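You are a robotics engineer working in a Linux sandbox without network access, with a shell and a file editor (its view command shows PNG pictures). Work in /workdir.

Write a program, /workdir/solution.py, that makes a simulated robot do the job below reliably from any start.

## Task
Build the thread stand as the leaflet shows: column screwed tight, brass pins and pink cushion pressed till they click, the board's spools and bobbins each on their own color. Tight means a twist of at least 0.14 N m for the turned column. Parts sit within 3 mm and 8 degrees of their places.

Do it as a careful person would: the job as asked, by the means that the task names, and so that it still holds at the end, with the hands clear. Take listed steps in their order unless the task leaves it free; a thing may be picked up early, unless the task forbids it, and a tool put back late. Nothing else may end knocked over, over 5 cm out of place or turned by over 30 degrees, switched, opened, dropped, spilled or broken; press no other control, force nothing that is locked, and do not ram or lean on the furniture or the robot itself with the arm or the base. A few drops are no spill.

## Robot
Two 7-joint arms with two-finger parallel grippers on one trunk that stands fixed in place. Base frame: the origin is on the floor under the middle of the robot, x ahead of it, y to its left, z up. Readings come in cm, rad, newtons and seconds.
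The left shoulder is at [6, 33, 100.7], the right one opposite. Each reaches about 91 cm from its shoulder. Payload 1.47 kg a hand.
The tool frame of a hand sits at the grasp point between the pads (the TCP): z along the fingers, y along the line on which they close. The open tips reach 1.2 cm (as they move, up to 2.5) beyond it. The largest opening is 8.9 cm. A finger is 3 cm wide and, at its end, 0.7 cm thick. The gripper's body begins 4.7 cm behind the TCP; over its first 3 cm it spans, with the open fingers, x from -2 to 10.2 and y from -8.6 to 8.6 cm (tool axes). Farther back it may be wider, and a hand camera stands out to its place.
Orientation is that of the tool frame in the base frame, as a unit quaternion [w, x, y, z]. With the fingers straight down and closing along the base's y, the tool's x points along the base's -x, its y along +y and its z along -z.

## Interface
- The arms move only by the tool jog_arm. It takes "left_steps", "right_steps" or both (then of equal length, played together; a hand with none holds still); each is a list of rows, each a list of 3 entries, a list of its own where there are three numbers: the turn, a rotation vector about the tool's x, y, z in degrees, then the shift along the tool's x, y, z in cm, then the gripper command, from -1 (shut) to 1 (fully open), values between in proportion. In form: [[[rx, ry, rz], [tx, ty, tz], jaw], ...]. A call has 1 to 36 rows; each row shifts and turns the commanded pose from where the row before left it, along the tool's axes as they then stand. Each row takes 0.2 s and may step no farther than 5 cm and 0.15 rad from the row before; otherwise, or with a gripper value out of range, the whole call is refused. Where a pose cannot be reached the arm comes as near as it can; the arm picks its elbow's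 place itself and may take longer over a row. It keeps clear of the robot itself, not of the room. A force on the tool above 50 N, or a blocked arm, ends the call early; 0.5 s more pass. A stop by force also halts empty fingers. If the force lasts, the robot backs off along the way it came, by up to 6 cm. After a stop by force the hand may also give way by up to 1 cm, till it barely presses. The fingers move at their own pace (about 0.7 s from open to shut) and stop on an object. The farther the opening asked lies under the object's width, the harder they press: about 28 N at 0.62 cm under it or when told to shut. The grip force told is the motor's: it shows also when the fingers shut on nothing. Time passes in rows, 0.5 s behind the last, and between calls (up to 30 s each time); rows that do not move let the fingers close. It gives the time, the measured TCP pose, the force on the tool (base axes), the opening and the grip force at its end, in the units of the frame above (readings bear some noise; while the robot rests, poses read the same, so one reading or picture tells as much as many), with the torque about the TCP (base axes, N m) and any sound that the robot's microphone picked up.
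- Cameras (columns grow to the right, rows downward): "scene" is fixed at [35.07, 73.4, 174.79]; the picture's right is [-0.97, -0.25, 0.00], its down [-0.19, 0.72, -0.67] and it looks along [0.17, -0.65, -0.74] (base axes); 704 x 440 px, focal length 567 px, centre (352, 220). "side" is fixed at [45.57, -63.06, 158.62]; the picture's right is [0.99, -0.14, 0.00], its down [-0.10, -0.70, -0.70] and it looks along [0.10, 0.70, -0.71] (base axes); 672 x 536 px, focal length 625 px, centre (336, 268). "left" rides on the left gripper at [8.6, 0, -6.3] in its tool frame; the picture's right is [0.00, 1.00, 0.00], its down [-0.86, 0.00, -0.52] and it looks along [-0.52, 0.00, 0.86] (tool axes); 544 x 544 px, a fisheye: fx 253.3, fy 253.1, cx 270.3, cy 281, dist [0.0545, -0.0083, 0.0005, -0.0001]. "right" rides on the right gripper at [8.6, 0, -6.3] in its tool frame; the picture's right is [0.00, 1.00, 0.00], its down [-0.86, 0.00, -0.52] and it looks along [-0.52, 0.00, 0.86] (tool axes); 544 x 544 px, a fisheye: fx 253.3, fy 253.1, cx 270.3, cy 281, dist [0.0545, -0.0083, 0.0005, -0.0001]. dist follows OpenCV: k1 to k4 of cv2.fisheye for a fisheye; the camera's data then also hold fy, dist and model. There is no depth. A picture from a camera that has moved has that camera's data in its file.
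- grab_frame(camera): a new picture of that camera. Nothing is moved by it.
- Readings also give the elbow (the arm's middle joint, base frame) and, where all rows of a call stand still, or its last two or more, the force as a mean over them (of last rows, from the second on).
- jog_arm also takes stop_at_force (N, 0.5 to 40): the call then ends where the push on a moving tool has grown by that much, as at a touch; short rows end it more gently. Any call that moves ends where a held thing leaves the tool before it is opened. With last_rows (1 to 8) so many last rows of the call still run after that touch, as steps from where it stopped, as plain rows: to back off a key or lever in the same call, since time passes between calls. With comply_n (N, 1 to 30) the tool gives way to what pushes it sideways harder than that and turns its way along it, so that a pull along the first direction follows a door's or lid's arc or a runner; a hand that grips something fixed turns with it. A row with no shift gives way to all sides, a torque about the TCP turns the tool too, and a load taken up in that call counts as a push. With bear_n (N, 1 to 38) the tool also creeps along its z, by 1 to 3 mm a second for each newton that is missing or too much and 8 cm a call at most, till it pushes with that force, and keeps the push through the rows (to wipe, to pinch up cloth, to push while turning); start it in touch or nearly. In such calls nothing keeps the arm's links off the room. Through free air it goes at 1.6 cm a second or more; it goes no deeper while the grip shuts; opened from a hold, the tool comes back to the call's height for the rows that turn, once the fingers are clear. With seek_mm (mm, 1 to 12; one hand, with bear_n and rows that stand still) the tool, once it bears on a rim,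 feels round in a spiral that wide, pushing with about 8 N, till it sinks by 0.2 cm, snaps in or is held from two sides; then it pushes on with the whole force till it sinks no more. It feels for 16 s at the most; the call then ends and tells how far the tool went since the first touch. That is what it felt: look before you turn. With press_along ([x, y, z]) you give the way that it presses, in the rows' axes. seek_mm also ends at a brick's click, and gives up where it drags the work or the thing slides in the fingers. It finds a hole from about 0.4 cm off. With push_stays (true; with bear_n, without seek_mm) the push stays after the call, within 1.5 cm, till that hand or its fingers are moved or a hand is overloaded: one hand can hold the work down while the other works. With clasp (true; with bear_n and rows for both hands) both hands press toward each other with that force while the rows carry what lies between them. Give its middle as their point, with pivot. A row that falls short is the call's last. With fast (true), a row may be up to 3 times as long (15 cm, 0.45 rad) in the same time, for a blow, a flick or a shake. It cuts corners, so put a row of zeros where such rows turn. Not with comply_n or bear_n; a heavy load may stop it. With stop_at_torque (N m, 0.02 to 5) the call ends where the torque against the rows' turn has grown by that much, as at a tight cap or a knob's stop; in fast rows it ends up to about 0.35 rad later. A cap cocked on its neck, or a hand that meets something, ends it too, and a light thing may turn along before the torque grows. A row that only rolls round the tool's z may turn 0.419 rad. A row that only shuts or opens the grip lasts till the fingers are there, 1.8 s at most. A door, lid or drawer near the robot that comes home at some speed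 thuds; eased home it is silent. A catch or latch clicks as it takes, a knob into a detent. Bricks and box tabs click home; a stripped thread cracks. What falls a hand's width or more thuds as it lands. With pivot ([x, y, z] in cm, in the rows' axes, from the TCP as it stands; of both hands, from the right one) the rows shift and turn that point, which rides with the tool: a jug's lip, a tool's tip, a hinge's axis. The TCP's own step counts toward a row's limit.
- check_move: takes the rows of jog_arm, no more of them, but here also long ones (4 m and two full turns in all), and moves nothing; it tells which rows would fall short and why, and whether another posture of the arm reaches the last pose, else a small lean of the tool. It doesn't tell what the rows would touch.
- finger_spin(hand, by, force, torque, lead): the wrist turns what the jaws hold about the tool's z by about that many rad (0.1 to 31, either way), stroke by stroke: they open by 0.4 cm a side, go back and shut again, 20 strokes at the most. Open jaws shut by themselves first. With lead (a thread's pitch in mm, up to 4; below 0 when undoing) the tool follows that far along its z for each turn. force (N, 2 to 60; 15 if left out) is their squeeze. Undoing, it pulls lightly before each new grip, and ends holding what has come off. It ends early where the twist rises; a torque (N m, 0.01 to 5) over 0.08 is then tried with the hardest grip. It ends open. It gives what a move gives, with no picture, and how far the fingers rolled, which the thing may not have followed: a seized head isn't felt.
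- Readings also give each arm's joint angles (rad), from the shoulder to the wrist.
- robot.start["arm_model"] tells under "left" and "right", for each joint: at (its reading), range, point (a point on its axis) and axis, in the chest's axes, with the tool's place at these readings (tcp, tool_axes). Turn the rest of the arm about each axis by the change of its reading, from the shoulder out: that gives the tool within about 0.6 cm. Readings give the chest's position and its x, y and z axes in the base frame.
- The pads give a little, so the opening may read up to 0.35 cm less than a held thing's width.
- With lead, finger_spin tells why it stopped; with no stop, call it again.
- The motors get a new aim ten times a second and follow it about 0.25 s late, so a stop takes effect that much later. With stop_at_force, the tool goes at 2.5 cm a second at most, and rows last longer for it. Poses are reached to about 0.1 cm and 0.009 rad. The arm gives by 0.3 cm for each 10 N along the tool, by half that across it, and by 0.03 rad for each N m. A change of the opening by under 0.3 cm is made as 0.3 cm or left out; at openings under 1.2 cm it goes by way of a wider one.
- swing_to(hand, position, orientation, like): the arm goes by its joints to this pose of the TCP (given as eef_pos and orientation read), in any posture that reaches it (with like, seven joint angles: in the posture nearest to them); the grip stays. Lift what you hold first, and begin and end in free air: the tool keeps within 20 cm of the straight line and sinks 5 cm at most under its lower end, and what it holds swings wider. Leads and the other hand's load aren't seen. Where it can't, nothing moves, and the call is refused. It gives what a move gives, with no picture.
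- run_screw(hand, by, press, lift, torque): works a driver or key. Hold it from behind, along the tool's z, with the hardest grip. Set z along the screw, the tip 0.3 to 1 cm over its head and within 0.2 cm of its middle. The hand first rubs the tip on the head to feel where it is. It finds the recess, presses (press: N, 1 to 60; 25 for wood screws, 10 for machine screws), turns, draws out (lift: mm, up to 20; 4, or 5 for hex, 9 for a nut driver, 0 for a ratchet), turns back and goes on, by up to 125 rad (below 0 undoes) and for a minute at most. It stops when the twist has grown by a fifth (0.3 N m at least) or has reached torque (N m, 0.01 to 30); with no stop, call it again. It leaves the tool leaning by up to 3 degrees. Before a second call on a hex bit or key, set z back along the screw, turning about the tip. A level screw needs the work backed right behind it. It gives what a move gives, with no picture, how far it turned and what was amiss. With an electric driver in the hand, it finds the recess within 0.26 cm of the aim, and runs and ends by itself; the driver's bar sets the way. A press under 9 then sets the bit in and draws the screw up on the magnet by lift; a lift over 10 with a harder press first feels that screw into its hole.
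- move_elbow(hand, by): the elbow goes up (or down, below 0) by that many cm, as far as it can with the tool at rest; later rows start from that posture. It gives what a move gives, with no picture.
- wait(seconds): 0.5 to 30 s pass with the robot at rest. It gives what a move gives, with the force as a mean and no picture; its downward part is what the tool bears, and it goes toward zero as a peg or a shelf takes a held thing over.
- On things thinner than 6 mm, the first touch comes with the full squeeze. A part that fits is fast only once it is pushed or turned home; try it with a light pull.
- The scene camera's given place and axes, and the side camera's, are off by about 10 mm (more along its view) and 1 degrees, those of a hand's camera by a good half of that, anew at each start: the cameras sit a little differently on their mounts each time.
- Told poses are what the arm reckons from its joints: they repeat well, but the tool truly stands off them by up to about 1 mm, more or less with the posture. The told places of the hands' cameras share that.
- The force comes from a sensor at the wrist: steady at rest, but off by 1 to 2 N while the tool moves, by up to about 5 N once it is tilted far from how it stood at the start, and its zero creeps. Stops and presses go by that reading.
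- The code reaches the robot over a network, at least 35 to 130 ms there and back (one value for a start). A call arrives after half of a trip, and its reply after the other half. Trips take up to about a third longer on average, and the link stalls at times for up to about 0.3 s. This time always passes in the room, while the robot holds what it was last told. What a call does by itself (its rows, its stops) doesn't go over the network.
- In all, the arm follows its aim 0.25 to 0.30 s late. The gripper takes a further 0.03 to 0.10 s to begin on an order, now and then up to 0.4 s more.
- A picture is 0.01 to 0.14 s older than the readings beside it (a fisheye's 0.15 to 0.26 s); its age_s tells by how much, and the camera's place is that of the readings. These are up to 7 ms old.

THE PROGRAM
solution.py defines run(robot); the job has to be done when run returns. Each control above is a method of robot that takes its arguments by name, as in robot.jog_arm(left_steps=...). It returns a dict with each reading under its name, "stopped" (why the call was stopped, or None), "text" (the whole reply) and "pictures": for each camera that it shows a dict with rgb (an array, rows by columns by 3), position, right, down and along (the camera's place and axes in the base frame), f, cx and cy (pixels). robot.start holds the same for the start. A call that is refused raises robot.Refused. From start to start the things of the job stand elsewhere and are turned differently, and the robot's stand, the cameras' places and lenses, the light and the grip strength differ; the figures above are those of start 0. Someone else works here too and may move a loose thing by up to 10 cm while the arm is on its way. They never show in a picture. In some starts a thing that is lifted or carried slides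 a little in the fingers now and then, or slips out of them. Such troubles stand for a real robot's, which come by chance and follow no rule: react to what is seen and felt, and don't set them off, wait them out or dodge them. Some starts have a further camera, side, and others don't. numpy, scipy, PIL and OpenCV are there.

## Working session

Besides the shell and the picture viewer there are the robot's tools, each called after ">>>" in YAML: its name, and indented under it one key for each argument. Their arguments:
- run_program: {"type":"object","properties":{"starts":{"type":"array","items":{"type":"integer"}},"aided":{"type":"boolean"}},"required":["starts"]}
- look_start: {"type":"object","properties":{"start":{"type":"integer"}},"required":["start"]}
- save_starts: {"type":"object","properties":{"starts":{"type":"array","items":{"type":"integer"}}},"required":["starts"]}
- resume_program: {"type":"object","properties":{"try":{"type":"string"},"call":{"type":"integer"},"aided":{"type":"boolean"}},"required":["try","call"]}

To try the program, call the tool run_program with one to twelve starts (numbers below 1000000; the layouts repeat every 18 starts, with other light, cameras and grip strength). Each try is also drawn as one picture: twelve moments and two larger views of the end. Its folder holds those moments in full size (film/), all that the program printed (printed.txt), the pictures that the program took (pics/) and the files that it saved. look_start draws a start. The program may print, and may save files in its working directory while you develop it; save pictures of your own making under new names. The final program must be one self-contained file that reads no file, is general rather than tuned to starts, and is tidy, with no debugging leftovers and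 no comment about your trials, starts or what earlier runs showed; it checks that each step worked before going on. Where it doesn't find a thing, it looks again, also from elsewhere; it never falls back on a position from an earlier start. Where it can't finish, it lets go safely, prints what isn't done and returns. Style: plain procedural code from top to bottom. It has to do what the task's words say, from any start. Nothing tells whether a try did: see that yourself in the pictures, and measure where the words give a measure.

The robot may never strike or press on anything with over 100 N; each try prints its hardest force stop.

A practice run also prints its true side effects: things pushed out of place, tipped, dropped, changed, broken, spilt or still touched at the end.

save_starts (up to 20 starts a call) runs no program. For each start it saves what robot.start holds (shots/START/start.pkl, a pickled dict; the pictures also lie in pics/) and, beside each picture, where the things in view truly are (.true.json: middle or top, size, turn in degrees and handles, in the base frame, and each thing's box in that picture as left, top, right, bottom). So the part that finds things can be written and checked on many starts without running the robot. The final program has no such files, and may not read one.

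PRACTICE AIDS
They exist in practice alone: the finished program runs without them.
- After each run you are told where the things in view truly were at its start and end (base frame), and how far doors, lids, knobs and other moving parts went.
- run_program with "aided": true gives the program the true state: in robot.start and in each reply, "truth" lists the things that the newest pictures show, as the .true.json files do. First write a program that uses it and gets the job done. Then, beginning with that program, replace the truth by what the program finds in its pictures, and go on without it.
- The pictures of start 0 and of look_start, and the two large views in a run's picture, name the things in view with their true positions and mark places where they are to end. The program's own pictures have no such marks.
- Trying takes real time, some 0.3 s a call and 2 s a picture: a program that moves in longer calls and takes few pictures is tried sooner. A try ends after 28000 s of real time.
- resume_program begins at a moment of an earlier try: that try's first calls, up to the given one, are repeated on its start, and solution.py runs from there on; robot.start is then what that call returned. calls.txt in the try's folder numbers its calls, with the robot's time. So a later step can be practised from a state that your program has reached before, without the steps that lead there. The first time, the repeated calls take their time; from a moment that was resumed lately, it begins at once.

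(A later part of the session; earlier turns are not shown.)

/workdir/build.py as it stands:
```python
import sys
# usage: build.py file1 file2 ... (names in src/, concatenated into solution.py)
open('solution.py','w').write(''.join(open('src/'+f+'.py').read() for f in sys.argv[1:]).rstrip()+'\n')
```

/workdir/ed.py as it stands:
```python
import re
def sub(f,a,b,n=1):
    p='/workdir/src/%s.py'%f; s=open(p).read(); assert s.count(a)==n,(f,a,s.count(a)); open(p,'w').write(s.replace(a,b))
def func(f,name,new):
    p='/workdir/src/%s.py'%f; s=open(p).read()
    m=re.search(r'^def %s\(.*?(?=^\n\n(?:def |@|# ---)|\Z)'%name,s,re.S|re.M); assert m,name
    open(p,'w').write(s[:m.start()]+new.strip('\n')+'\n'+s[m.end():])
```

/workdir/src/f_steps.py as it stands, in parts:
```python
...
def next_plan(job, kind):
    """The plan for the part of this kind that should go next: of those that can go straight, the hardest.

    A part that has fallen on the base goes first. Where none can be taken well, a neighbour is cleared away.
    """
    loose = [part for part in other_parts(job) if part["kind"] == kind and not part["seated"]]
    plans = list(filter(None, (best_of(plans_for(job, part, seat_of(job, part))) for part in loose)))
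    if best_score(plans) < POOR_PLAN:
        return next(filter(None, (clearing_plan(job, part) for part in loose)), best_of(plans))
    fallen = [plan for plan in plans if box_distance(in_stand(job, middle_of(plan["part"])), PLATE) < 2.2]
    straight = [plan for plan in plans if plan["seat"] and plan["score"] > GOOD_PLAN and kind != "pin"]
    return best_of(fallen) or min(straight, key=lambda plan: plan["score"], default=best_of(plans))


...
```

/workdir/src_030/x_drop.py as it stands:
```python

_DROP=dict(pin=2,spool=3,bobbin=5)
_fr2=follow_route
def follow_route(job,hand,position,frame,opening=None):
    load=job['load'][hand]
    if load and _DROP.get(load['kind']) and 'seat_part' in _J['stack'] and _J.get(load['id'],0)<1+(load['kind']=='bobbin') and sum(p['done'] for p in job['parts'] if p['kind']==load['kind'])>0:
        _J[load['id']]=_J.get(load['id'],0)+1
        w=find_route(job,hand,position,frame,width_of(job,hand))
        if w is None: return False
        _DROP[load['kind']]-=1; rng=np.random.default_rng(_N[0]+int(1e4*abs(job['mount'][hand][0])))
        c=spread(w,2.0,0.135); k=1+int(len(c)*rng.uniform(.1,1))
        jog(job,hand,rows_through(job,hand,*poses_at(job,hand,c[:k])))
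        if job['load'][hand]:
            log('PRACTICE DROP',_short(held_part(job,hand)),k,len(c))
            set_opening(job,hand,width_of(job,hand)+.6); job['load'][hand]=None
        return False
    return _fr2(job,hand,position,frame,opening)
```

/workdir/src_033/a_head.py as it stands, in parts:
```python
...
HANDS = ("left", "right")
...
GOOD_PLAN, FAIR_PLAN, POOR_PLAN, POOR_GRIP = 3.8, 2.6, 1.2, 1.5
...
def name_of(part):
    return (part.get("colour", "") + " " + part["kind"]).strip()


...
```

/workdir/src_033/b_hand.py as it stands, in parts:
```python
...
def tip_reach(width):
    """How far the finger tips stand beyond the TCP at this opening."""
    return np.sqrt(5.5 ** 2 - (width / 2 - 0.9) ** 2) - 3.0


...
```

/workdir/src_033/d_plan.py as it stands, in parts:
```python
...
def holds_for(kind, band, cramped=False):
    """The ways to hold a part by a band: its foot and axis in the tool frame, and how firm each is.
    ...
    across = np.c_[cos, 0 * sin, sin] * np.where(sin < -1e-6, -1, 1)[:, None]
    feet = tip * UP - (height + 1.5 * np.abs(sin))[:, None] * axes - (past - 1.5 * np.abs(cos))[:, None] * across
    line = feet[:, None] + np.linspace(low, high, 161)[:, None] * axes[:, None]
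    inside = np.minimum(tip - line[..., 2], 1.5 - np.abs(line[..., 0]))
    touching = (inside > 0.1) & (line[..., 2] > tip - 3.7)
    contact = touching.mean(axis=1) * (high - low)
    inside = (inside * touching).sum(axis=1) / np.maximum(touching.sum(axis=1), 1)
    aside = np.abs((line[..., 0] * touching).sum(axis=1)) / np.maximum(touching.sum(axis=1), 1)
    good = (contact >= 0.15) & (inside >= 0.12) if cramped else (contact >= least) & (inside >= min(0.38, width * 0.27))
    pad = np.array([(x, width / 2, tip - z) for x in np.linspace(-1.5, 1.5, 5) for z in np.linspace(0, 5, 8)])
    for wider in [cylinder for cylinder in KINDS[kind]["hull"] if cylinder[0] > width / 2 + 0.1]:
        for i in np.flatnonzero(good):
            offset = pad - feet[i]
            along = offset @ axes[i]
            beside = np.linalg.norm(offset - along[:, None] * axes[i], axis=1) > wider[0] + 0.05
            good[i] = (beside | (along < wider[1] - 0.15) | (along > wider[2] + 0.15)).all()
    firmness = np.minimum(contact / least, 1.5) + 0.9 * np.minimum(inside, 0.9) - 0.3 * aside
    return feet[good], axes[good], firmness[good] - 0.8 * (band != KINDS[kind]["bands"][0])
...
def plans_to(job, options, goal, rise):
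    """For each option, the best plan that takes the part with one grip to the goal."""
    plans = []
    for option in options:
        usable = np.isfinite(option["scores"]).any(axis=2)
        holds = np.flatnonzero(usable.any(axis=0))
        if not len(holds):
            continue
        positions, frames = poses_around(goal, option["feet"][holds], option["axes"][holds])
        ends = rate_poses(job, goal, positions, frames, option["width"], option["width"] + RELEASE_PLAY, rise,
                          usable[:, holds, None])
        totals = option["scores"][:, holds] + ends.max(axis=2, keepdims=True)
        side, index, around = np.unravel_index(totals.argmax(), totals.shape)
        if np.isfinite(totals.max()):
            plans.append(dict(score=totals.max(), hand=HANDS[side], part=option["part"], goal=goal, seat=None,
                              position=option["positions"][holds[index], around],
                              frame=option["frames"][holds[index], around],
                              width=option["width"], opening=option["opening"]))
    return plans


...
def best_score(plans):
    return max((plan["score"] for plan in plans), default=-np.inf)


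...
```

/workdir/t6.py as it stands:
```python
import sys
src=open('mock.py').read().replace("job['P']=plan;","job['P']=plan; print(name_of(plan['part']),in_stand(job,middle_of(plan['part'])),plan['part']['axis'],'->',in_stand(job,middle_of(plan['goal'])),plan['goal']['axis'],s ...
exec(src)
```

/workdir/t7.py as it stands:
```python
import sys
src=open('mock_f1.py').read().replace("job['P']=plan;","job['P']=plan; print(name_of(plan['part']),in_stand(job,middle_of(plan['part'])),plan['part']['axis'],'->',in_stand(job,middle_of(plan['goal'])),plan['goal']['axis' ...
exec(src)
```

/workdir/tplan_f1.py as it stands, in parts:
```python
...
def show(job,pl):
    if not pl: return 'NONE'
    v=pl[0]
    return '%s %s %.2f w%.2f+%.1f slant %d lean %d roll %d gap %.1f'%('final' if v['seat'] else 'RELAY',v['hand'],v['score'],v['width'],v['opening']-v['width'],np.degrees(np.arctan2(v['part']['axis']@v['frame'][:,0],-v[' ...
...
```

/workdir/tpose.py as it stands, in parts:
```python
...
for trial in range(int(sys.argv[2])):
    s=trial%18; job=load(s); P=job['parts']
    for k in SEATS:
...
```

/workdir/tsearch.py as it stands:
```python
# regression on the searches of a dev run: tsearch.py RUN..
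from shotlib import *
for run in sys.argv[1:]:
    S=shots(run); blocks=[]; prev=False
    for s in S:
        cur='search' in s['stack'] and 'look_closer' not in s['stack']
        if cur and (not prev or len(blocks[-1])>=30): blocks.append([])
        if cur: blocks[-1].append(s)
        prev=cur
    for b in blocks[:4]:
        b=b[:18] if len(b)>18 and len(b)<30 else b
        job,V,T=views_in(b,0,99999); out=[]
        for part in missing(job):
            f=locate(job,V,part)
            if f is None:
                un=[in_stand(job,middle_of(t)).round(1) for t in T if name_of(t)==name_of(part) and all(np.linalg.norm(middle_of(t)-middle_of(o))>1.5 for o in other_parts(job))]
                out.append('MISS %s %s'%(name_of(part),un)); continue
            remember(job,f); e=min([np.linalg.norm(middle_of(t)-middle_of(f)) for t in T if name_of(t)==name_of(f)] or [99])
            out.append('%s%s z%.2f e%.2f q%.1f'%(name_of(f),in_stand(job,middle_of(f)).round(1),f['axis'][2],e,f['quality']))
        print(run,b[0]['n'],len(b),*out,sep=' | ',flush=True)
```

```bash
cd /workdir && export OMP_NUM_THREADS=1 && ls v/job*.pkl | tr '\n' ' ' && cat > t8.py <<'EOF'
import sys,os
exec(open(os.environ.get('TP','tplan.py')).read().split("if __name__")[0])
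np.set_printoptions(precision=2)
for least in (0.7,0.6):
  feet,axes,firm=holds_for('bobbin',(0.0,1.2,2.0,least)); sl=np.degrees(np.arctan2(axes[:,0],-axes[:,2])).round()
  for s in (-30,-45,-60):
    m=sl==s; tip=tip_reach(2.0); C=np.array([[1.5,0,tip],[-1.5,0,tip]])
    print(least,s,[(round(((C-f)@a).min(),2),round(((C-f)@a).max(),2),np.linalg.norm(np.cross(C-f,a),axis=1).round(2).tolist(),round(k,1)) for f,a,k in zip(feet[m],axes[m],firm[m]) if ((C-f)@a).min()>-1.3 and np.linalg.norm(np.cross(C-f,a),axis=1).min()<.9])
EOF
TP=tplan_f1.py python t8.py | sed 's/np.float64//g'| cut -c1-900; echo; python t8.py | sed 's/np.float64//g' | cut -c1-900; diff src_final1/b_hand.py src/b_hand.py; diff src_final1/a_head.py src/a_head.py
```

```text
v/job0.pkl v/job1.pkl v/job10.pkl v/job12.pkl v/job13.pkl v/job14.pkl v/job15.pkl v/job16.pkl v/job17.pkl v/job2.pkl v/job3.pkl v/job4.pkl v/job5.pkl v/job6.pkl v/job7.pkl v/job8.pkl v/job9.pkl 0.7 -30 [((-1.15), (0.35), [0.7, 1.9], (2.3)), ((-1.15), (0.35), [0.2, 2.4], (2.2)), ((-0.98), (0.52), [0.7, 1.9], (2.3)), ((-0.98), (0.52), [0.2, 2.4], (2.1)), ((-0.81), (0.69), [1.85, 0.75], (1.2)), ((-0.81), (0.69), [0.7, 1.9], (2.2)), ((-0.81), (0.69), [0.2, 2.4], (2.1)), ((-0.64), (0.86), [0.7, 1.9], (2.1)), ((-0.64), (0.86), [0.2, 2.4], (2.0)), ((-0.47), (1.03), [0.7, 1.9], (1.9)), ((-0.47), (1.03), [0.2, 2.4], (1.9)), ((-0.29), (1.21), [0.7, 1.9], (1.7)), ((-0.29), (1.21), [0.2, 2.4], (1.8)), ((-0.12), (1.38), [0.7, 1.9], (1.4)), ((-0.12), (1.38), [0.2, 2.4], (1.7)), ((0.05), (1.55), [0.2, 2.4], (1.4)), ((0.22), (1.72), [0.2, 2.4], (1.1))]
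0.7 -45 [((-1.15), (0.97), [0.82, 1.3], (2.0)), ((-1.15), (0.97), [0.62, 1.5], (2.1)), ((-1.15), (0.97), [0.22, 1.9], (2.3)), ((-1.15), (0.97), [0.28, 2.4], (2.2)), ((-0.98), (1.14), [0.82, 1.3], (1.9)), ((-0.98), (1.14), [0.62, 1.5], (2.1)), ((-0.98), (1.14), [0.22, 1.9], (2.2)), ((-0.98), (1.14), [0.28, 2.4], (2.1)), ((-0.81), (1.31), [0.82, 1.3], (1.9)), ((-0.81), (1.31), [0.62, 1.5], (2.0)), ((-0.81), (1.31), [0.22, 1.9], (2.2)), ((-0.81), (1.31), [0.28, 2.4], (2.0)), ((-0.64), (1.48), [0.82, 1.3], (1.6)), ((-0.64), (1.48), [0.62, 1.5], (1.9)), ((-0.64), (1.48), [0.22, 1.9], (2.0)), ((-0.64), (1.48), [0.28, 2.4], (1.9)), ((-0.47), (1.66), [0.62, 1.5], (1.6)), ((-0.47), (1.66), [0.22, 1.9], (1.9)), ((-0.47), (1.66), [0.28, 2.4], (1.7)), ((-0.29), (1.83), [0.22, 1.9], (1.8)), ((-0.29), (1.83), [0.28, 2.4], (1.6)), ((-0.12), (2.0), [0.22, 1.9], (1.6)), ((-0.12), (2.0), [0.28, 2.4], (1.4
0.7 -60 [((-1.15), (1.45), [0.45, 1.05], (1.9)), ((-1.15), (1.45), [0.2, 1.3], (2.1)), ((-1.15), (1.45), [0.0, 1.5], (2.3)), ((-1.15), (1.45), [0.4, 1.9], (2.3)), ((-1.15), (1.45), [0.9, 2.4], (2.2)), ((-0.98), (1.62), [0.45, 1.05], (1.8)), ((-0.98), (1.62), [0.2, 1.3], (2.0)), ((-0.98), (1.62), [0.0, 1.5], (2.2)), ((-0.98), (1.62), [0.4, 1.9], (2.2)), ((-0.98), (1.62), [0.9, 2.4], (2.1)), ((-0.81), (1.79), [0.2, 1.3], (1.9)), ((-0.81), (1.79), [0.0, 1.5], (2.0)), ((-0.81), (1.79), [0.4, 1.9], (2.2)), ((-0.81), (1.79), [0.9, 2.4], (2.0)), ((-0.64), (1.96), [0.2, 1.3], (1.8)), ((-0.64), (1.96), [0.0, 1.5], (1.9)), ((-0.64), (1.96), [0.4, 1.9], (2.1)), ((-0.64), (1.96), [0.9, 2.4], (1.8)), ((-0.47), (2.13), [0.2, 1.3], (1.7)), ((-0.47), (2.13), [0.0, 1.5], (1.8)), ((-0.47), (2.13), [0.4, 1.9], (1.9)), ((-0.47), (2.13), [0.9, 2.4], (1.7)), ((-0.29), (2.3), [0.0, 1.5], (1.7)), ((-0.29), (2.3
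0.6 -30 [((-1.15), (0.35), [0.7, 1.9], (1.5)), ((-1.15), (0.35), [0.2, 2.4], (1.4)), ((-0.98), (0.52), [0.7, 1.9], (1.5)), ((-0.98), (0.52), [0.2, 2.4], (1.3)), ((-0.81), (0.69), [1.85, 0.75], (0.6)), ((-0.81), (0.69), [0.7, 1.9], (1.4)), ((-0.81), (0.69), [0.2, 2.4], (1.3)), ((-0.64), (0.86), [0.7, 1.9], (1.3)), ((-0.64), (0.86), [0.2, 2.4], (1.2)), ((-0.47), (1.03), [0.7, 1.9], (1.1)), ((-0.47), (1.03), [0.2, 2.4], (1.1)), ((-0.29), (1.21), [0.7, 1.9], (1.1)), ((-0.29), (1.21), [0.2, 2.4], (1.0)), ((-0.12), (1.38), [0.7, 1.9], (0.8)), ((-0.12), (1.38), [0.2, 2.4], (0.9)), ((0.05), (1.55), [0.2, 2.4], (0.8)), ((0.22), (1.72), [0.2, 2.4], (0.5))]
0.6 -45 [((-1.15), (0.97), [0.82, 1.3], (1.2)), ((-1.15), (0.97), [0.62, 1.5], (1.3)), ((-1.15), (0.97), [0.22, 1.9], (1.5)), ((-1.15), (0.97), [0.28, 2.4], (1.4)), ((-0.98), (1.14), [0.82, 1.3], (1.1)), ((-0.98), (1.14), [0.62, 1.5], (1.3)), ((-0.98), (1.14), [0.22, 1.9], (1.4)), ((-0.98), (1.14), [0.28, 2.4], (1.3)), ((-0.81), (1.31), [0.82, 1.3], (1.1)), ((-0.81), (1.31), [0.62, 1.5], (1.2)), ((-0.81), (1.31), [0.22, 1.9], (1.4)), ((-0.81), (1.31), [0.28, 2.4], (1.2)), ((-0.64), (1.48), [0.82, 1.3], (1.0)), ((-0.64), (1.48), [0.62, 1.5], (1.1)), ((-0.64), (1.48), [0.22, 1.9], (1.2)), ((-0.64), (1.48), [0.28, 2.4], (1.1)), ((-0.47), (1.66), [0.62, 1.5], (1.0)), ((-0.47), (1.66), [0.22, 1.9], (1.1)), ((-0.47), (1.66), [0.28, 2.4], (0.9)), ((-0.29), (1.83), [0.22, 1.9], (1.0)), ((-0.29), (1.83), [0.28, 2.4], (0.8)), ((-0.12), (2.0), [0.22, 1.9], (0.9)), ((-0.12), (2.0), [0.28, 2.4], (0.8
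0.6 -60 [((-1.15), (1.45), [0.45, 1.05], (1.1)), ((-1.15), (1.45), [0.2, 1.3], (1.3)), ((-1.15), (1.45), [0.0, 1.5], (1.5)), ((-1.15), (1.45), [0.4, 1.9], (1.5)), ((-1.15), (1.45), [0.9, 2.4], (1.4)), ((-0.98), (1.62), [0.45, 1.05], (1.0)), ((-0.98), (1.62), [0.2, 1.3], (1.2)), ((-0.98), (1.62), [0.0, 1.5], (1.4)), ((-0.98), (1.62), [0.4, 1.9], (1.4)), ((-0.98), (1.62), [0.9, 2.4], (1.3)), ((-0.81), (1.79), [0.2, 1.3], (1.1)), ((-0.81), (1.79), [0.0, 1.5], (1.2)), ((-0.81), (1.79), [0.4, 1.9], (1.4)), ((-0.81), (1.79), [0.9, 2.4], (1.2)), ((-0.64), (1.96), [0.2, 1.3], (1.0)), ((-0.64), (1.96), [0.0, 1.5], (1.1)), ((-0.64), (1.96), [0.4, 1.9], (1.3)), ((-0.64), (1.96), [0.9, 2.4], (1.0)), ((-0.47), (2.13), [0.2, 1.3], (0.9)), ((-0.47), (2.13), [0.0, 1.5], (1.0)), ((-0.47), (2.13), [0.4, 1.9], (1.1)), ((-0.47), (2.13), [0.9, 2.4], (0.9)), ((-0.29), (2.3), [0.0, 1.5], (0.9)), ((-0.29), (2.3

0.7 -30 [((-1.15), (0.35), [0.7, 1.9], (2.3)), ((-1.15), (0.35), [0.2, 2.4], (2.2)), ((-0.98), (0.52), [0.7, 1.9], (2.3)), ((-0.98), (0.52), [0.2, 2.4], (2.1)), ((-0.81), (0.69), [0.7, 1.9], (2.2)), ((-0.81), (0.69), [0.2, 2.4], (2.1)), ((-0.64), (0.86), [0.7, 1.9], (2.1)), ((-0.64), (0.86), [0.2, 2.4], (2.0)), ((-0.47), (1.03), [0.7, 1.9], (1.9)), ((-0.47), (1.03), [0.2, 2.4], (1.9)), ((-0.29), (1.21), [0.7, 1.9], (1.7)), ((-0.29), (1.21), [0.2, 2.4], (1.8)), ((-0.12), (1.38), [0.7, 1.9], (1.4)), ((-0.12), (1.38), [0.2, 2.4], (1.7)), ((0.05), (1.55), [0.2, 2.4], (1.4)), ((0.22), (1.72), [0.2, 2.4], (1.1))]
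0.7 -45 [((-1.15), (0.97), [0.82, 1.3], (2.0)), ((-1.15), (0.97), [0.62, 1.5], (2.1)), ((-1.15), (0.97), [0.22, 1.9], (2.3)), ((-1.15), (0.97), [0.28, 2.4], (2.2)), ((-0.98), (1.14), [0.82, 1.3], (1.9)), ((-0.98), (1.14), [0.62, 1.5], (2.1)), ((-0.98), (1.14), [0.22, 1.9], (2.2)), ((-0.98), (1.14), [0.28, 2.4], (2.1)), ((-0.81), (1.31), [0.82, 1.3], (1.9)), ((-0.81), (1.31), [0.62, 1.5], (2.0)), ((-0.81), (1.31), [0.22, 1.9], (2.2)), ((-0.81), (1.31), [0.28, 2.4], (2.0)), ((-0.64), (1.48), [0.82, 1.3], (1.6)), ((-0.64), (1.48), [0.62, 1.5], (1.9)), ((-0.64), (1.48), [0.22, 1.9], (2.0)), ((-0.64), (1.48), [0.28, 2.4], (1.9)), ((-0.47), (1.66), [0.62, 1.5], (1.6)), ((-0.47), (1.66), [0.22, 1.9], (1.9)), ((-0.47), (1.66), [0.28, 2.4], (1.7)), ((-0.29), (1.83), [0.22, 1.9], (1.7)), ((-0.29), (1.83), [0.28, 2.4], (1.6)), ((-0.12), (2.0), [0.22, 1.9], (1.5)), ((-0.12), (2.0), [0.28, 2.4], (1.3
0.7 -60 [((-1.15), (1.45), [0.45, 1.05], (1.9)), ((-1.15), (1.45), [0.2, 1.3], (2.1)), ((-1.15), (1.45), [0.0, 1.5], (2.3)), ((-1.15), (1.45), [0.4, 1.9], (2.3)), ((-1.15), (1.45), [0.9, 2.4], (2.2)), ((-0.98), (1.62), [0.45, 1.05], (1.8)), ((-0.98), (1.62), [0.2, 1.3], (2.0)), ((-0.98), (1.62), [0.0, 1.5], (2.2)), ((-0.98), (1.62), [0.4, 1.9], (2.2)), ((-0.98), (1.62), [0.9, 2.4], (2.1)), ((-0.81), (1.79), [0.2, 1.3], (1.9)), ((-0.81), (1.79), [0.0, 1.5], (2.0)), ((-0.81), (1.79), [0.4, 1.9], (2.2)), ((-0.81), (1.79), [0.9, 2.4], (2.0)), ((-0.64), (1.96), [0.2, 1.3], (1.8)), ((-0.64), (1.96), [0.0, 1.5], (1.9)), ((-0.64), (1.96), [0.4, 1.9], (2.1)), ((-0.64), (1.96), [0.9, 2.4], (1.8)), ((-0.47), (2.13), [0.2, 1.3], (1.7)), ((-0.47), (2.13), [0.0, 1.5], (1.8)), ((-0.47), (2.13), [0.4, 1.9], (1.9)), ((-0.47), (2.13), [0.9, 2.4], (1.7)), ((-0.29), (2.3), [0.0, 1.5], (1.7)), ((-0.29), (2.3
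0.6 -30 [((-1.15), (0.35), [0.7, 1.9], (1.5)), ((-1.15), (0.35), [0.2, 2.4], (1.4)), ((-0.98), (0.52), [0.7, 1.9], (1.5)), ((-0.98), (0.52), [0.2, 2.4], (1.3)), ((-0.81), (0.69), [0.7, 1.9], (1.4)), ((-0.81), (0.69), [0.2, 2.4], (1.3)), ((-0.64), (0.86), [0.7, 1.9], (1.3)), ((-0.64), (0.86), [0.2, 2.4], (1.2)), ((-0.47), (1.03), [0.7, 1.9], (1.1)), ((-0.47), (1.03), [0.2, 2.4], (1.1)), ((-0.29), (1.21), [0.7, 1.9], (1.1)), ((-0.29), (1.21), [0.2, 2.4], (1.0)), ((-0.12), (1.38), [0.7, 1.9], (0.8)), ((-0.12), (1.38), [0.2, 2.4], (0.9)), ((0.05), (1.55), [0.2, 2.4], (0.8)), ((0.22), (1.72), [0.2, 2.4], (0.5))]
0.6 -45 [((-1.15), (0.97), [0.82, 1.3], (1.2)), ((-1.15), (0.97), [0.62, 1.5], (1.3)), ((-1.15), (0.97), [0.22, 1.9], (1.5)), ((-1.15), (0.97), [0.28, 2.4], (1.4)), ((-0.98), (1.14), [0.82, 1.3], (1.1)), ((-0.98), (1.14), [0.62, 1.5], (1.3)), ((-0.98), (1.14), [0.22, 1.9], (1.4)), ((-0.98), (1.14), [0.28, 2.4], (1.3)), ((-0.81), (1.31), [0.82, 1.3], (1.1)), ((-0.81), (1.31), [0.62, 1.5], (1.2)), ((-0.81), (1.31), [0.22, 1.9], (1.4)), ((-0.81), (1.31), [0.28, 2.4], (1.2)), ((-0.64), (1.48), [0.82, 1.3], (1.0)), ((-0.64), (1.48), [0.62, 1.5], (1.1)), ((-0.64), (1.48), [0.22, 1.9], (1.2)), ((-0.64), (1.48), [0.28, 2.4], (1.1)), ((-0.47), (1.66), [0.62, 1.5], (1.0)), ((-0.47), (1.66), [0.22, 1.9], (1.1)), ((-0.47), (1.66), [0.28, 2.4], (0.9)), ((-0.29), (1.83), [0.22, 1.9], (0.9)), ((-0.29), (1.83), [0.28, 2.4], (0.8)), ((-0.12), (2.0), [0.22, 1.9], (0.9)), ((-0.12), (2.0), [0.28, 2.4], (0.8
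0.6 -60 [((-1.15), (1.45), [0.45, 1.05], (1.1)), ((-1.15), (1.45), [0.2, 1.3], (1.3)), ((-1.15), (1.45), [0.0, 1.5], (1.5)), ((-1.15), (1.45), [0.4, 1.9], (1.5)), ((-1.15), (1.45), [0.9, 2.4], (1.4)), ((-0.98), (1.62), [0.45, 1.05], (1.0)), ((-0.98), (1.62), [0.2, 1.3], (1.2)), ((-0.98), (1.62), [0.0, 1.5], (1.4)), ((-0.98), (1.62), [0.4, 1.9], (1.4)), ((-0.98), (1.62), [0.9, 2.4], (1.3)), ((-0.81), (1.79), [0.2, 1.3], (1.1)), ((-0.81), (1.79), [0.0, 1.5], (1.2)), ((-0.81), (1.79), [0.4, 1.9], (1.4)), ((-0.81), (1.79), [0.9, 2.4], (1.2)), ((-0.64), (1.96), [0.2, 1.3], (1.0)), ((-0.64), (1.96), [0.0, 1.5], (1.1)), ((-0.64), (1.96), [0.4, 1.9], (1.3)), ((-0.64), (1.96), [0.9, 2.4], (1.0)), ((-0.47), (2.13), [0.2, 1.3], (0.9)), ((-0.47), (2.13), [0.0, 1.5], (1.0)), ((-0.47), (2.13), [0.4, 1.9], (1.1)), ((-0.47), (2.13), [0.9, 2.4], (0.9)), ((-0.29), (2.3), [0.0, 1.5], (0.9)), ((-0.29), (2.3
121a122
>             print(f"The {name_of(load)} has slipped out of the fingers.")
348c349,350
<     coords = spread(waypoints, 2.0 if job["load"][hand] else 3.5, 0.135)
---
>     load = job["load"][hand]
>     coords = spread(waypoints, CARRY_STEPS.get(load["kind"], 2.0) if load else 3.5, 0.135)
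60a61
>     ((-0.3, 0.3), (-0.3, 0.3), (-4.0, 1.3)),       # the column's stud
85a87
> CARRY_STEPS = dict(pin=0.7)   # cm a row; a pin that slips from a fast hand is flung far
87c89
< GOOD_PLAN, FAIR_PLAN, POOR_GRIP = 3.8, 2.6, 1.5
---
> GOOD_PLAN, FAIR_PLAN, POOR_PLAN, POOR_GRIP = 3.8, 2.6, 1.2, 1.5
```

```bash
cd /workdir && export OMP_NUM_THREADS=1 && sed -i 's/s=trial%18;/s=trial%18; s-=s==11;/' tpose.py && cat > e12.py <<'EOF'
from ed import *
sub("d_plan", '''    good = (contact >= 0.15) & (inside >= 0.12) if cramped else (contact >= least) & (inside >= min(0.38, width * 0.27))
''', '''    deep = 0.27 * min(1.4, width, high - low)
    good = (contact >= 0.15) & (inside >= 0.12) if cramped else (contact >= least) & (inside >= deep)
''')
EOF
python e12.py; (V=1 timeout 560 python tpose.py bobbin 14 > o1.txt 2>&1 & V=1 timeout 560 python tpose.py bobbin 14 "SEATS['bobbin']['gaps']=(0,.6,1.1,1.5)" > o2.txt 2>&1; wait); cat o1.txt o2.txt
```

```text
0 blue bobbin [-7.5 14.2 -1. ] [-1.  -0.3  0. ] F2.7  2.68 w2.00+1.3 slant -29 lean 60 roll -28 gap 1.1
1 red bobbin [ -1.1 -16.6  -1. ] [0.7 0.7 0. ] F2.4  2.43 w2.00+1.3 slant -29 lean 60 roll 38 gap 1.1
2 red bobbin [ 8.3 12.6 -1. ] [ 1.  -0.1  0. ] F2.8 2.81 w2.00+1.3 slant -29 lean 60 roll 7 gap 1.1
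3 blue bobbin [ 2.6 15.5 -1. ] [0.7 0.7 0. ] F2.3  2.33 w2.00+1.3 slant -45 lean 45 roll 3 gap 1.1
4 blue bobbin [-6.9  7.9 -1. ] [-1.   0.3  0. ] F2.2 2.22 w2.00+1.3 slant -29 lean 60 roll 12 gap 0.6
5 green bobbin [-5.5 17.9 -1. ] [ 0. -1.  0.] F2.5 2.47 w2.00+1.3 slant -29 lean 60 roll -77 gap 1.1
6 yellow bobbin [ 6.5 20.2 -1. ] [0.9 0.5 0. ] F2.8  2.81 w2.00+1.3 slant -29 lean 60 roll -6 gap 1.1
7 blue bobbin [  6.2 -12.2  -1. ] [-0.2 -1.   0. ] r2.3 F2.8 2.76 w2.00+1.3 slant -29 lean 60 roll -1 gap 1.1
8 yellow bobbin [ 3.4 23.5 -1. ] [1.  0.2 0. ] F2.8  2.79 w2.00+1.3 slant -29 lean 60 roll -36 gap 1.1
9 blue bobbin [  6.1 -24.5  -1. ] [0.2 1.  0. ] r2.2 F2.6 2.65 w2.00+1.3 slant -29 lean 60 roll 43 gap 1.1
10 red bobbin [ 2.7 17.4 -1. ] [ 0.7 -0.7  0. ] F2.8 2.78 w2.00+1.3 slant -29 lean 60 roll -42 gap 1.1
10 green bobbin [  3.9 -20.8  -1. ] [ 0.1 -1.   0. ] r2.2 F2.7 2.66 w2.00+1.3 slant -29 lean 60 roll -5 gap 1.1
12 blue bobbin [ 6.3 12.7 -1. ] [-0.9 -0.5  0. ] r2.2 F2.7  2.69 w2.00+1.3 slant -29 lean 60 roll 1 gap 1.1
13 red bobbin [ -2.7 -10.5  -1. ] [-0.2  1.   0. ] r2.2 F2.8 2.78 w2.00+1.3 slant -29 lean 60 roll 36 gap 1.1
bobbin 14 of 14
0 blue bobbin [-7.5 14.2 -1. ] [-1.  -0.3  0. ] F2.7  2.68 w2.00+1.3 slant -29 lean 60 roll -28 gap 1.1
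1 red bobbin [ -1.1 -16.6  -1. ] [0.7 0.7 0. ] F2.4  2.43 w2.00+1.3 slant -29 lean 60 roll 38 gap 1.1
2 red bobbin [ 8.3 12.6 -1. ] [ 1.  -0.1  0. ] F2.8 2.81 w2.00+1.3 slant -29 lean 60 roll 7 gap 1.1
3 blue bobbin [ 2.6 15.5 -1. ] [0.7 0.7 0. ] F2.3  2.33 w2.00+1.3 slant -45 lean 45 roll 3 gap 1.1
4 blue bobbin [-6.9  7.9 -1. ] [-1.   0.3  0. ] F2.2 2.22 w2.00+1.3 slant -29 lean 60 roll 12 gap 0.6
5 green bobbin [-5.5 17.9 -1. ] [ 0. -1.  0.] F2.5 2.47 w2.00+1.3 slant -29 lean 60 roll -77 gap 1.1
6 yellow bobbin [ 6.5 20.2 -1. ] [0.9 0.5 0. ] F2.8  2.81 w2.00+1.3 slant -29 lean 60 roll -6 gap 1.1
7 blue bobbin [  6.2 -12.2  -1. ] [-0.2 -1.   0. ] r2.3 F2.8 2.76 w2.00+1.3 slant -29 lean 60 roll -1 gap 1.1
8 yellow bobbin [ 3.4 23.5 -1. ] [1.  0.2 0. ] F2.8  2.79 w2.00+1.3 slant -29 lean 60 roll -36 gap 1.1
9 blue bobbin [  6.1 -24.5  -1. ] [0.2 1.  0. ] r2.2 F2.6 2.65 w2.00+1.3 slant -29 lean 60 roll 43 gap 1.1
10 red bobbin [ 2.7 17.4 -1. ] [ 0.7 -0.7  0. ] F2.8 2.78 w2.00+1.3 slant -29 lean 60 roll -42 gap 1.1
10 green bobbin [  3.9 -20.8  -1. ] [ 0.1 -1.   0. ] r2.2 F2.7 2.66 w2.00+1.3 slant -29 lean 60 roll -5 gap 1.1
12 blue bobbin [ 6.3 12.7 -1. ] [-0.9 -0.5  0. ] r2.2 F2.7  2.69 w2.00+1.3 slant -29 lean 60 roll 1 gap 1.1
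13 red bobbin [ -2.7 -10.5  -1. ] [-0.2  1.   0. ] r2.2 F2.8 2.78 w2.00+1.3 slant -29 lean 60 roll 36 gap 1.1
bobbin 14 of 14
```

```bash
cd /workdir && export OMP_NUM_THREADS=1 && ( (timeout 280 python tpose.py spool 12; timeout 280 python tpose.py cushion 10; timeout 100 python tpose.py column 8) > o1.txt 2>&1 & (FLIP=1 timeout 200 python tpose.py collar 4; FLIP=1 timeout 200 python tpose.py cushion 4;  timeout 160 python tpose.py pin 10) > o2.txt 2>&1; wait); cat o1.txt o2.txt | cut -c1-200; cat src/x_drop.py
```

```text
spool 12 of 12
cushion 10 of 10
column 8 of 8
collar 4 of 4
cushion 4 of 4
pin 10 of 10

_DROP=dict(pin=3); _LAST='pin'
_fr2=follow_route
def follow_route(job,hand,position,frame,opening=None):
    load=job['load'][hand]
    if load and _DROP.get(load['kind']) and 'seat_part' in _J['stack'] and not _J.get(load['id']):
        _J[load['id']]=1
        w=find_route(job,hand,position,frame,width_of(job,hand))
        if w is None: return False
        _DROP[load['kind']]-=1; rng=np.random.default_rng(_N[0]+int(1e4*abs(job['mount'][hand][0])))
        c=spread(w,CARRY_STEPS.get(load["kind"],2.0),0.135); k=1+int(len(c)*rng.uniform(.1,.9))
        rows=rows_through(job,hand,*poses_at(job,hand,c[:k+2])); jaw=(width_of(job,hand)+.8)/4.44-1
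        rows[-1][2]=rows[-2][2]=jaw; job['jaw'][hand]=jaw
        jog(job,hand,rows+still_rows(job,hand,2))
        log('PRACTICE DROP',_short(held_part(job,hand)),k,len(c)); job['load'][hand]=None
        return False
    return _fr2(job,hand,position,frame,opening)
_ds=do_step
def do_step(job,kind):
    r=_ds(job,kind)
    if kind==_LAST: print('STEP',kind,r)
    return r and kind!=_LAST
```

```bash
cd /workdir && export OMP_NUM_THREADS=1 && (timeout 500 python mock.py 0 0 1 2 3 4 5 6 7 8 > o1.txt 2>&1 & timeout 500 python mock.py 0 9 10 12 13 14 15 16 17 > o2.txt 2>&1; wait); cat o1.txt o2.txt | grep -v screwed | cut -c1-70 | tr '\n' ' ' | sed 's/start/\nstart/g; s/True/T/g'; python build.py a_head b_hand c_look c_parts d_plan e_survey f_steps && python undefined.py; awk 'length>120' solution.py | head; wc -l solution.py; cp solution.py final2.py; rm -rf src_final2; cp -r src src_final2
```

```text
start 0    relay yellow bobbin    [T, T, T, T, T, T] calls 192 rows 1492 routes 45  
start 1    relay column    relay green spool    [T, T, T, T, T, T] calls 196 rows 1452 routes 44  
start 2    relay column    [T, T, T, T, T, T] calls 186 rows 1316 routes 40  
start 3    relay green spool    [T, T, T, T, T, T] calls 189 rows 1480 routes 43  
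start 4    relay column    [T, T, T, T, T, T] calls 186 rows 1393 routes 40  
start 5    [T, T, T, T, T, T] calls 179 rows 1327 routes 38  
start 6    relay column    [T, T, T, T, T, T] calls 188 rows 1401 routes 42  
start 7    [T, T, T, T, T, T] calls 179 rows 1280 routes 38  
start 8    [T, T, T, T, T, T] calls 181 rows 1382 routes 40  
start 9    [T, T, T, T, T, T] calls 178 rows 1279 routes 38  
start 10    relay column    [T, T, T, T, T, T] calls 186 rows 1340 routes 39  
start 12    [T, T, T, T, T, T] calls 182 rows 1355 routes 40  
start 13    relay column    [T, T, T, T, T, T] calls 187 rows 1373 routes 40  
start 14    relay column    [T, T, T, T, T, T] calls 188 rows 1457 routes 42  
start 15    relay column    [T, T, T, T, T, T] calls 187 rows 1335 routes 40  
start 16    relay pin    relay pin    relay column    relay yellow bobbin    relay green bobbin    [T, T, T, T, T, T] calls 228 rows 1826 routes 54  
start 17    [T, T, T, T, T, T] calls 181 rows 1360 routes 40  2139 solution.py
```

```bash
cd /workdir && export OMP_NUM_THREADS=1 && sed -i "s/if plan\['part'\]\['kind'\]=='bobbin' else 0/if plan['score']<3.3 or not plan['seat'] else 0/" t6.py && sed 's/mock.py/mock_f1.py/' t6.py > t7.py; (python t6.py 0 16 > o1.txt & python t7.py 0 16 > o2.txt; wait); grep -v "   relay" o1.txt o2.txt | cut -c1-200
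```

```text
o1.txt:start 16
o1.txt:pin [ -5.8 -12.5   1.8] [ 0. -0.  1.] -> [  1.5 -27.   -1.8] [ 1. -0. -0.] RELAY right 2.97 w0.50+1.3 slant 90 lean 89 roll 0 gap 87.2
o1.txt:pin [ -5.7 -17.3   1.8] [-0. -0.  1.] -> [-4.5 10.5 -1.8] [ 1. -0. -0.] RELAY left 2.95 w0.50+1.3 slant 90 lean 89 roll 17 gap 87.2
o1.txt:column [ -2.6 -14.1  -0.6] [-0.2  1.  -0. ] -> [ -1.5 -15.   -0.6] [-0. -1.  0.] RELAY right 2.90 w2.92+1.3 slant -90 lean 15 roll -89 gap 88.3
o1.txt:The column is screwed in with 1.00 N m.
o1.txt:pin [  1.5 -27.   -1.8] [ 1. -0. -0.] -> [-4.1  4.1  2.6] [0. 0. 1.] final right 2.82 w0.50+1.3 slant 90 lean 0 roll 0 gap 0.0
o1.txt:pin [-4.5 10.5 -1.8] [ 1. -0. -0.] -> [-4.1 -4.1  2.6] [0. 0. 1.] final left 2.81 w0.50+1.3 slant 90 lean 0 roll 27 gap 0.0
o1.txt:yellow bobbin [ 8.6 28.4 -1.6] [-0. -0.  1.] -> [ 6.  28.5 -1.4] [0. 0. 1.] RELAY left 3.61 w2.00+1.3 slant 0 lean 2 roll 39 gap 86.9
o1.txt:green bobbin [ 9.7 24.1 -1.6] [-0. -0.  1.] -> [ 6.  24.  -1.4] [0. 0. 1.] RELAY left 3.10 w2.00+1.3 slant 0 lean 0 roll 12 gap 86.9
o1.txt:   [True, True, True, True, True, True] calls 228 rows 1826 routes 54 failed 0 41 s, routes 16 s
o2.txt:start 16
o2.txt:column [ -2.6 -14.1  -0.6] [-0.2  1.  -0. ] -> [ -1.5 -15.   -0.6] [-0. -1.  0.] RELAY right -0.54 w2.92+1.3 slant -105 lean 20 roll -90 gap 88.3
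o2.txt:column [ -1.5 -15.   -0.6] [-0. -1.  0.] -> [  3.  -15.   -0.5] [-1.  0.  0.] RELAY right 3.04 w2.55+1.3 slant -90 lean 15 roll 78 gap 88.4
o2.txt:The column is screwed in with 1.00 N m.
o2.txt:yellow bobbin [ 8.6 28.4 -1.6] [-0. -0.  1.] -> [ 6.  28.5 -1.4] [0. 0. 1.] RELAY left 3.60 w2.00+1.3 slant 0 lean 2 roll 39 gap 86.9
o2.txt:green bobbin [ 9.7 24.1 -1.6] [-0. -0.  1.] -> [ 6.  24.  -1.4] [0. 0. 1.] RELAY left 3.10 w2.00+1.3 slant 0 lean 0 roll 12 gap 86.9
o2.txt:   [True, True, True, True, True, True] calls 210 rows 1477 routes 48 failed 0 26 s, routes 11 s
```

>>> look_start:
  start: 16

```text
time: 0.0
left_eef_pos: [37.35, 11.77, 117.34]
left_orientation: [0.0, 0.0, 1.0, 0.0]
left_force: [0.0, 0.0, 0.0]
left_wrist_torque: [0.0, 0.0, 0.0]
left_width: 8.87
left_gripper_force: 0.1
left_joint angles: [0.794, -0.276, -0.157, 1.726, -0.042, 1.689, -2.505]
left_elbow: [4.5, 35.71, 130.3]
right_eef_pos: [31.83, -63.6, 112.35]
right_orientation: [0.0, 0.0, 1.0, 0.0]
right_force: [0.0, 0.0, 0.0]
right_wrist_torque: [0.0, 0.0, 0.0]
right_width: 8.87
right_gripper_force: 0.1
right_joint angles: [-0.468, -0.262, -0.335, 1.847, -0.086, 1.543, 2.351]
right_elbow: [2.7, -33.31, 130.32]
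chest position: [0.01, 0.02, 100.71]
chest axes: [[1.0, 0.0004, 0.0], [-0.0004, 1.0, 0.0], [0.0, 0.0, 1.0]]
pictures: runs/034_start16/pics/000_scene.png, runs/034_start16/pics/000_right.png, runs/034_start16/pics/000_left.png, runs/034_start16/pics/000_side.png
```

View /workdir/runs/034_start16/pics/000_side.png

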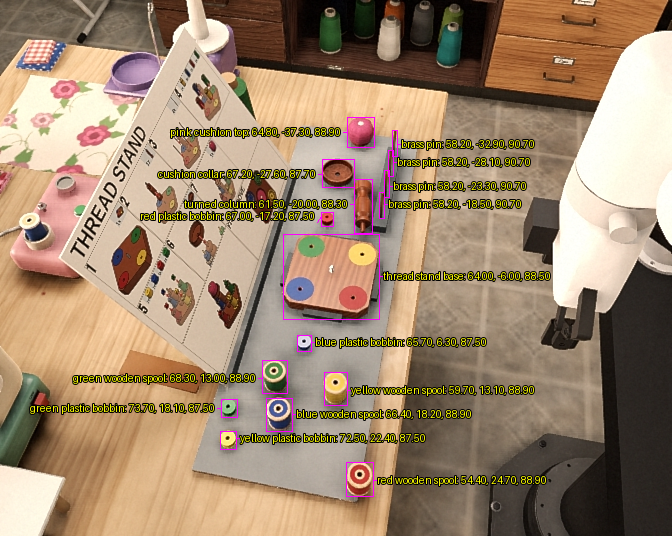

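```bash
cd /workdir && export OMP_NUM_THREADS=1 && cat > e13.py <<'EOF'
from ed import *
sub("d_plan", '''    """For each option, the best plan that takes the part with one grip to the goal."""
''', '''    """For each option, the best plan that takes the part with one grip to the goal.

    "ease" rates this move alone, while "score" will also count what has to follow.
    """
''')
sub("d_plan", '''            plans.append(dict(score=totals.max(), hand=HANDS[side], part=option["part"], goal=goal, seat=None,
                              position=option["positions"][holds[index], around],
''', '''            plans.append(dict(score=totals.max(), ease=totals.max(), hand=HANDS[side], part=option["part"], goal=goal,
                              seat=None, position=option["positions"][holds[index], around],
''')
sub("f_steps", "    if best_score(plans) < POOR_PLAN:\n", '    if all(plan["ease"] < POOR_PLAN for plan in plans):\n')
EOF
python e13.py; cat > t6.py <<'EOF'
import sys
src=open('mock.py').read().replace("job['P']=plan;","job['P']=plan; print(s,name_of(plan['part']),*[w for i,w in enumerate(show(job,[plan]).split()) if i!=2]);")
exec(src)
EOF
sed 's/mock.py/mock_f1.py/' t6.py > t7.py; L="0 1 2 3 4 5 6 7 8 9 10 12 13 14 15 16 17"; (timeout 570 python t6.py 0 $L > o1.txt & timeout 570 python t7.py 0 $L > o2.txt; wait); diff <(grep -v "calls\|   relay" o2.txt | sort) <(grep -v "calls\|   relay" o1.txt | sort) | grep '^[<>]' | cut -c1-120 | head -70; grep -c "True, True, True, True, True, True" o1.txt
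```

```text
< 0 yellow bobbin final right w2.00+1.3 slant -29 lean 60 roll -44 gap 0.6
> 0 yellow bobbin final right w2.00+1.3 slant -29 lean 60 roll -44 gap 1.1
< 10 blue bobbin final left w2.00+1.3 slant -29 lean 59 roll 1 gap 0.6
> 10 blue bobbin final left w2.00+1.3 slant -29 lean 59 roll 1 gap 1.1
< 15 blue bobbin final left w2.00+1.3 slant 0 lean 0 roll -138 gap 0.0
> 15 blue bobbin final left w2.00+1.3 slant 0 lean 0 roll 11 gap 0.0
< 17 column final left w2.55+1.3 slant 59 lean 31 roll -90 gap 0.3
> 17 column final right w2.55+1.3 slant -59 lean 31 roll 31 gap 0.3
< 17 red bobbin final left w2.00+1.3 slant -29 lean 59 roll 43 gap 0.6
> 17 red bobbin final left w2.00+1.3 slant -29 lean 59 roll 43 gap 1.1
< 3 column final left w2.55+0.8 slant -59 lean 31 roll 13 gap 0.3
> 3 column final left w2.55+1.3 slant -59 lean 31 roll 13 gap 0.3
< 3 yellow bobbin final left w2.00+1.3 slant 14 lean 14 roll 13 gap 0.0
> 3 yellow bobbin final left w2.00+1.3 slant 0 lean 0 roll -1 gap 0.0
< 4 yellow bobbin final left w2.00+1.3 slant 0 lean 10 roll -138 gap 0.6
> 4 yellow bobbin final right w2.00+1.3 slant 0 lean 10 roll -28 gap 0.0
< 5 yellow bobbin final left w2.00+1.3 slant -30 lean 59 roll 10 gap 0.6
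> 5 yellow bobbin final left w2.00+1.3 slant -30 lean 59 roll 10 gap 1.1
< 7 cushion final right w4.65+1.3 slant 15 lean 14 roll -48 gap 0.0
> 7 cushion final right w4.65+1.3 slant 15 lean 14 roll -49 gap 0.0
< 8 red spool final right w3.15+1.3 slant -44 lean 44 roll -53 gap 0.0
> 8 red spool final right w3.15+1.3 slant 59 lean 29 roll 127 gap 0.0
17
```

```bash
cd /workdir && python build.py a_head b_hand c_look c_parts d_plan e_survey f_steps && python undefined.py; awk 'length>120' solution.py | head; cp solution.py final2.py; rm -rf src_final2; cp -r src src_final2
```

```text
(no output)
```

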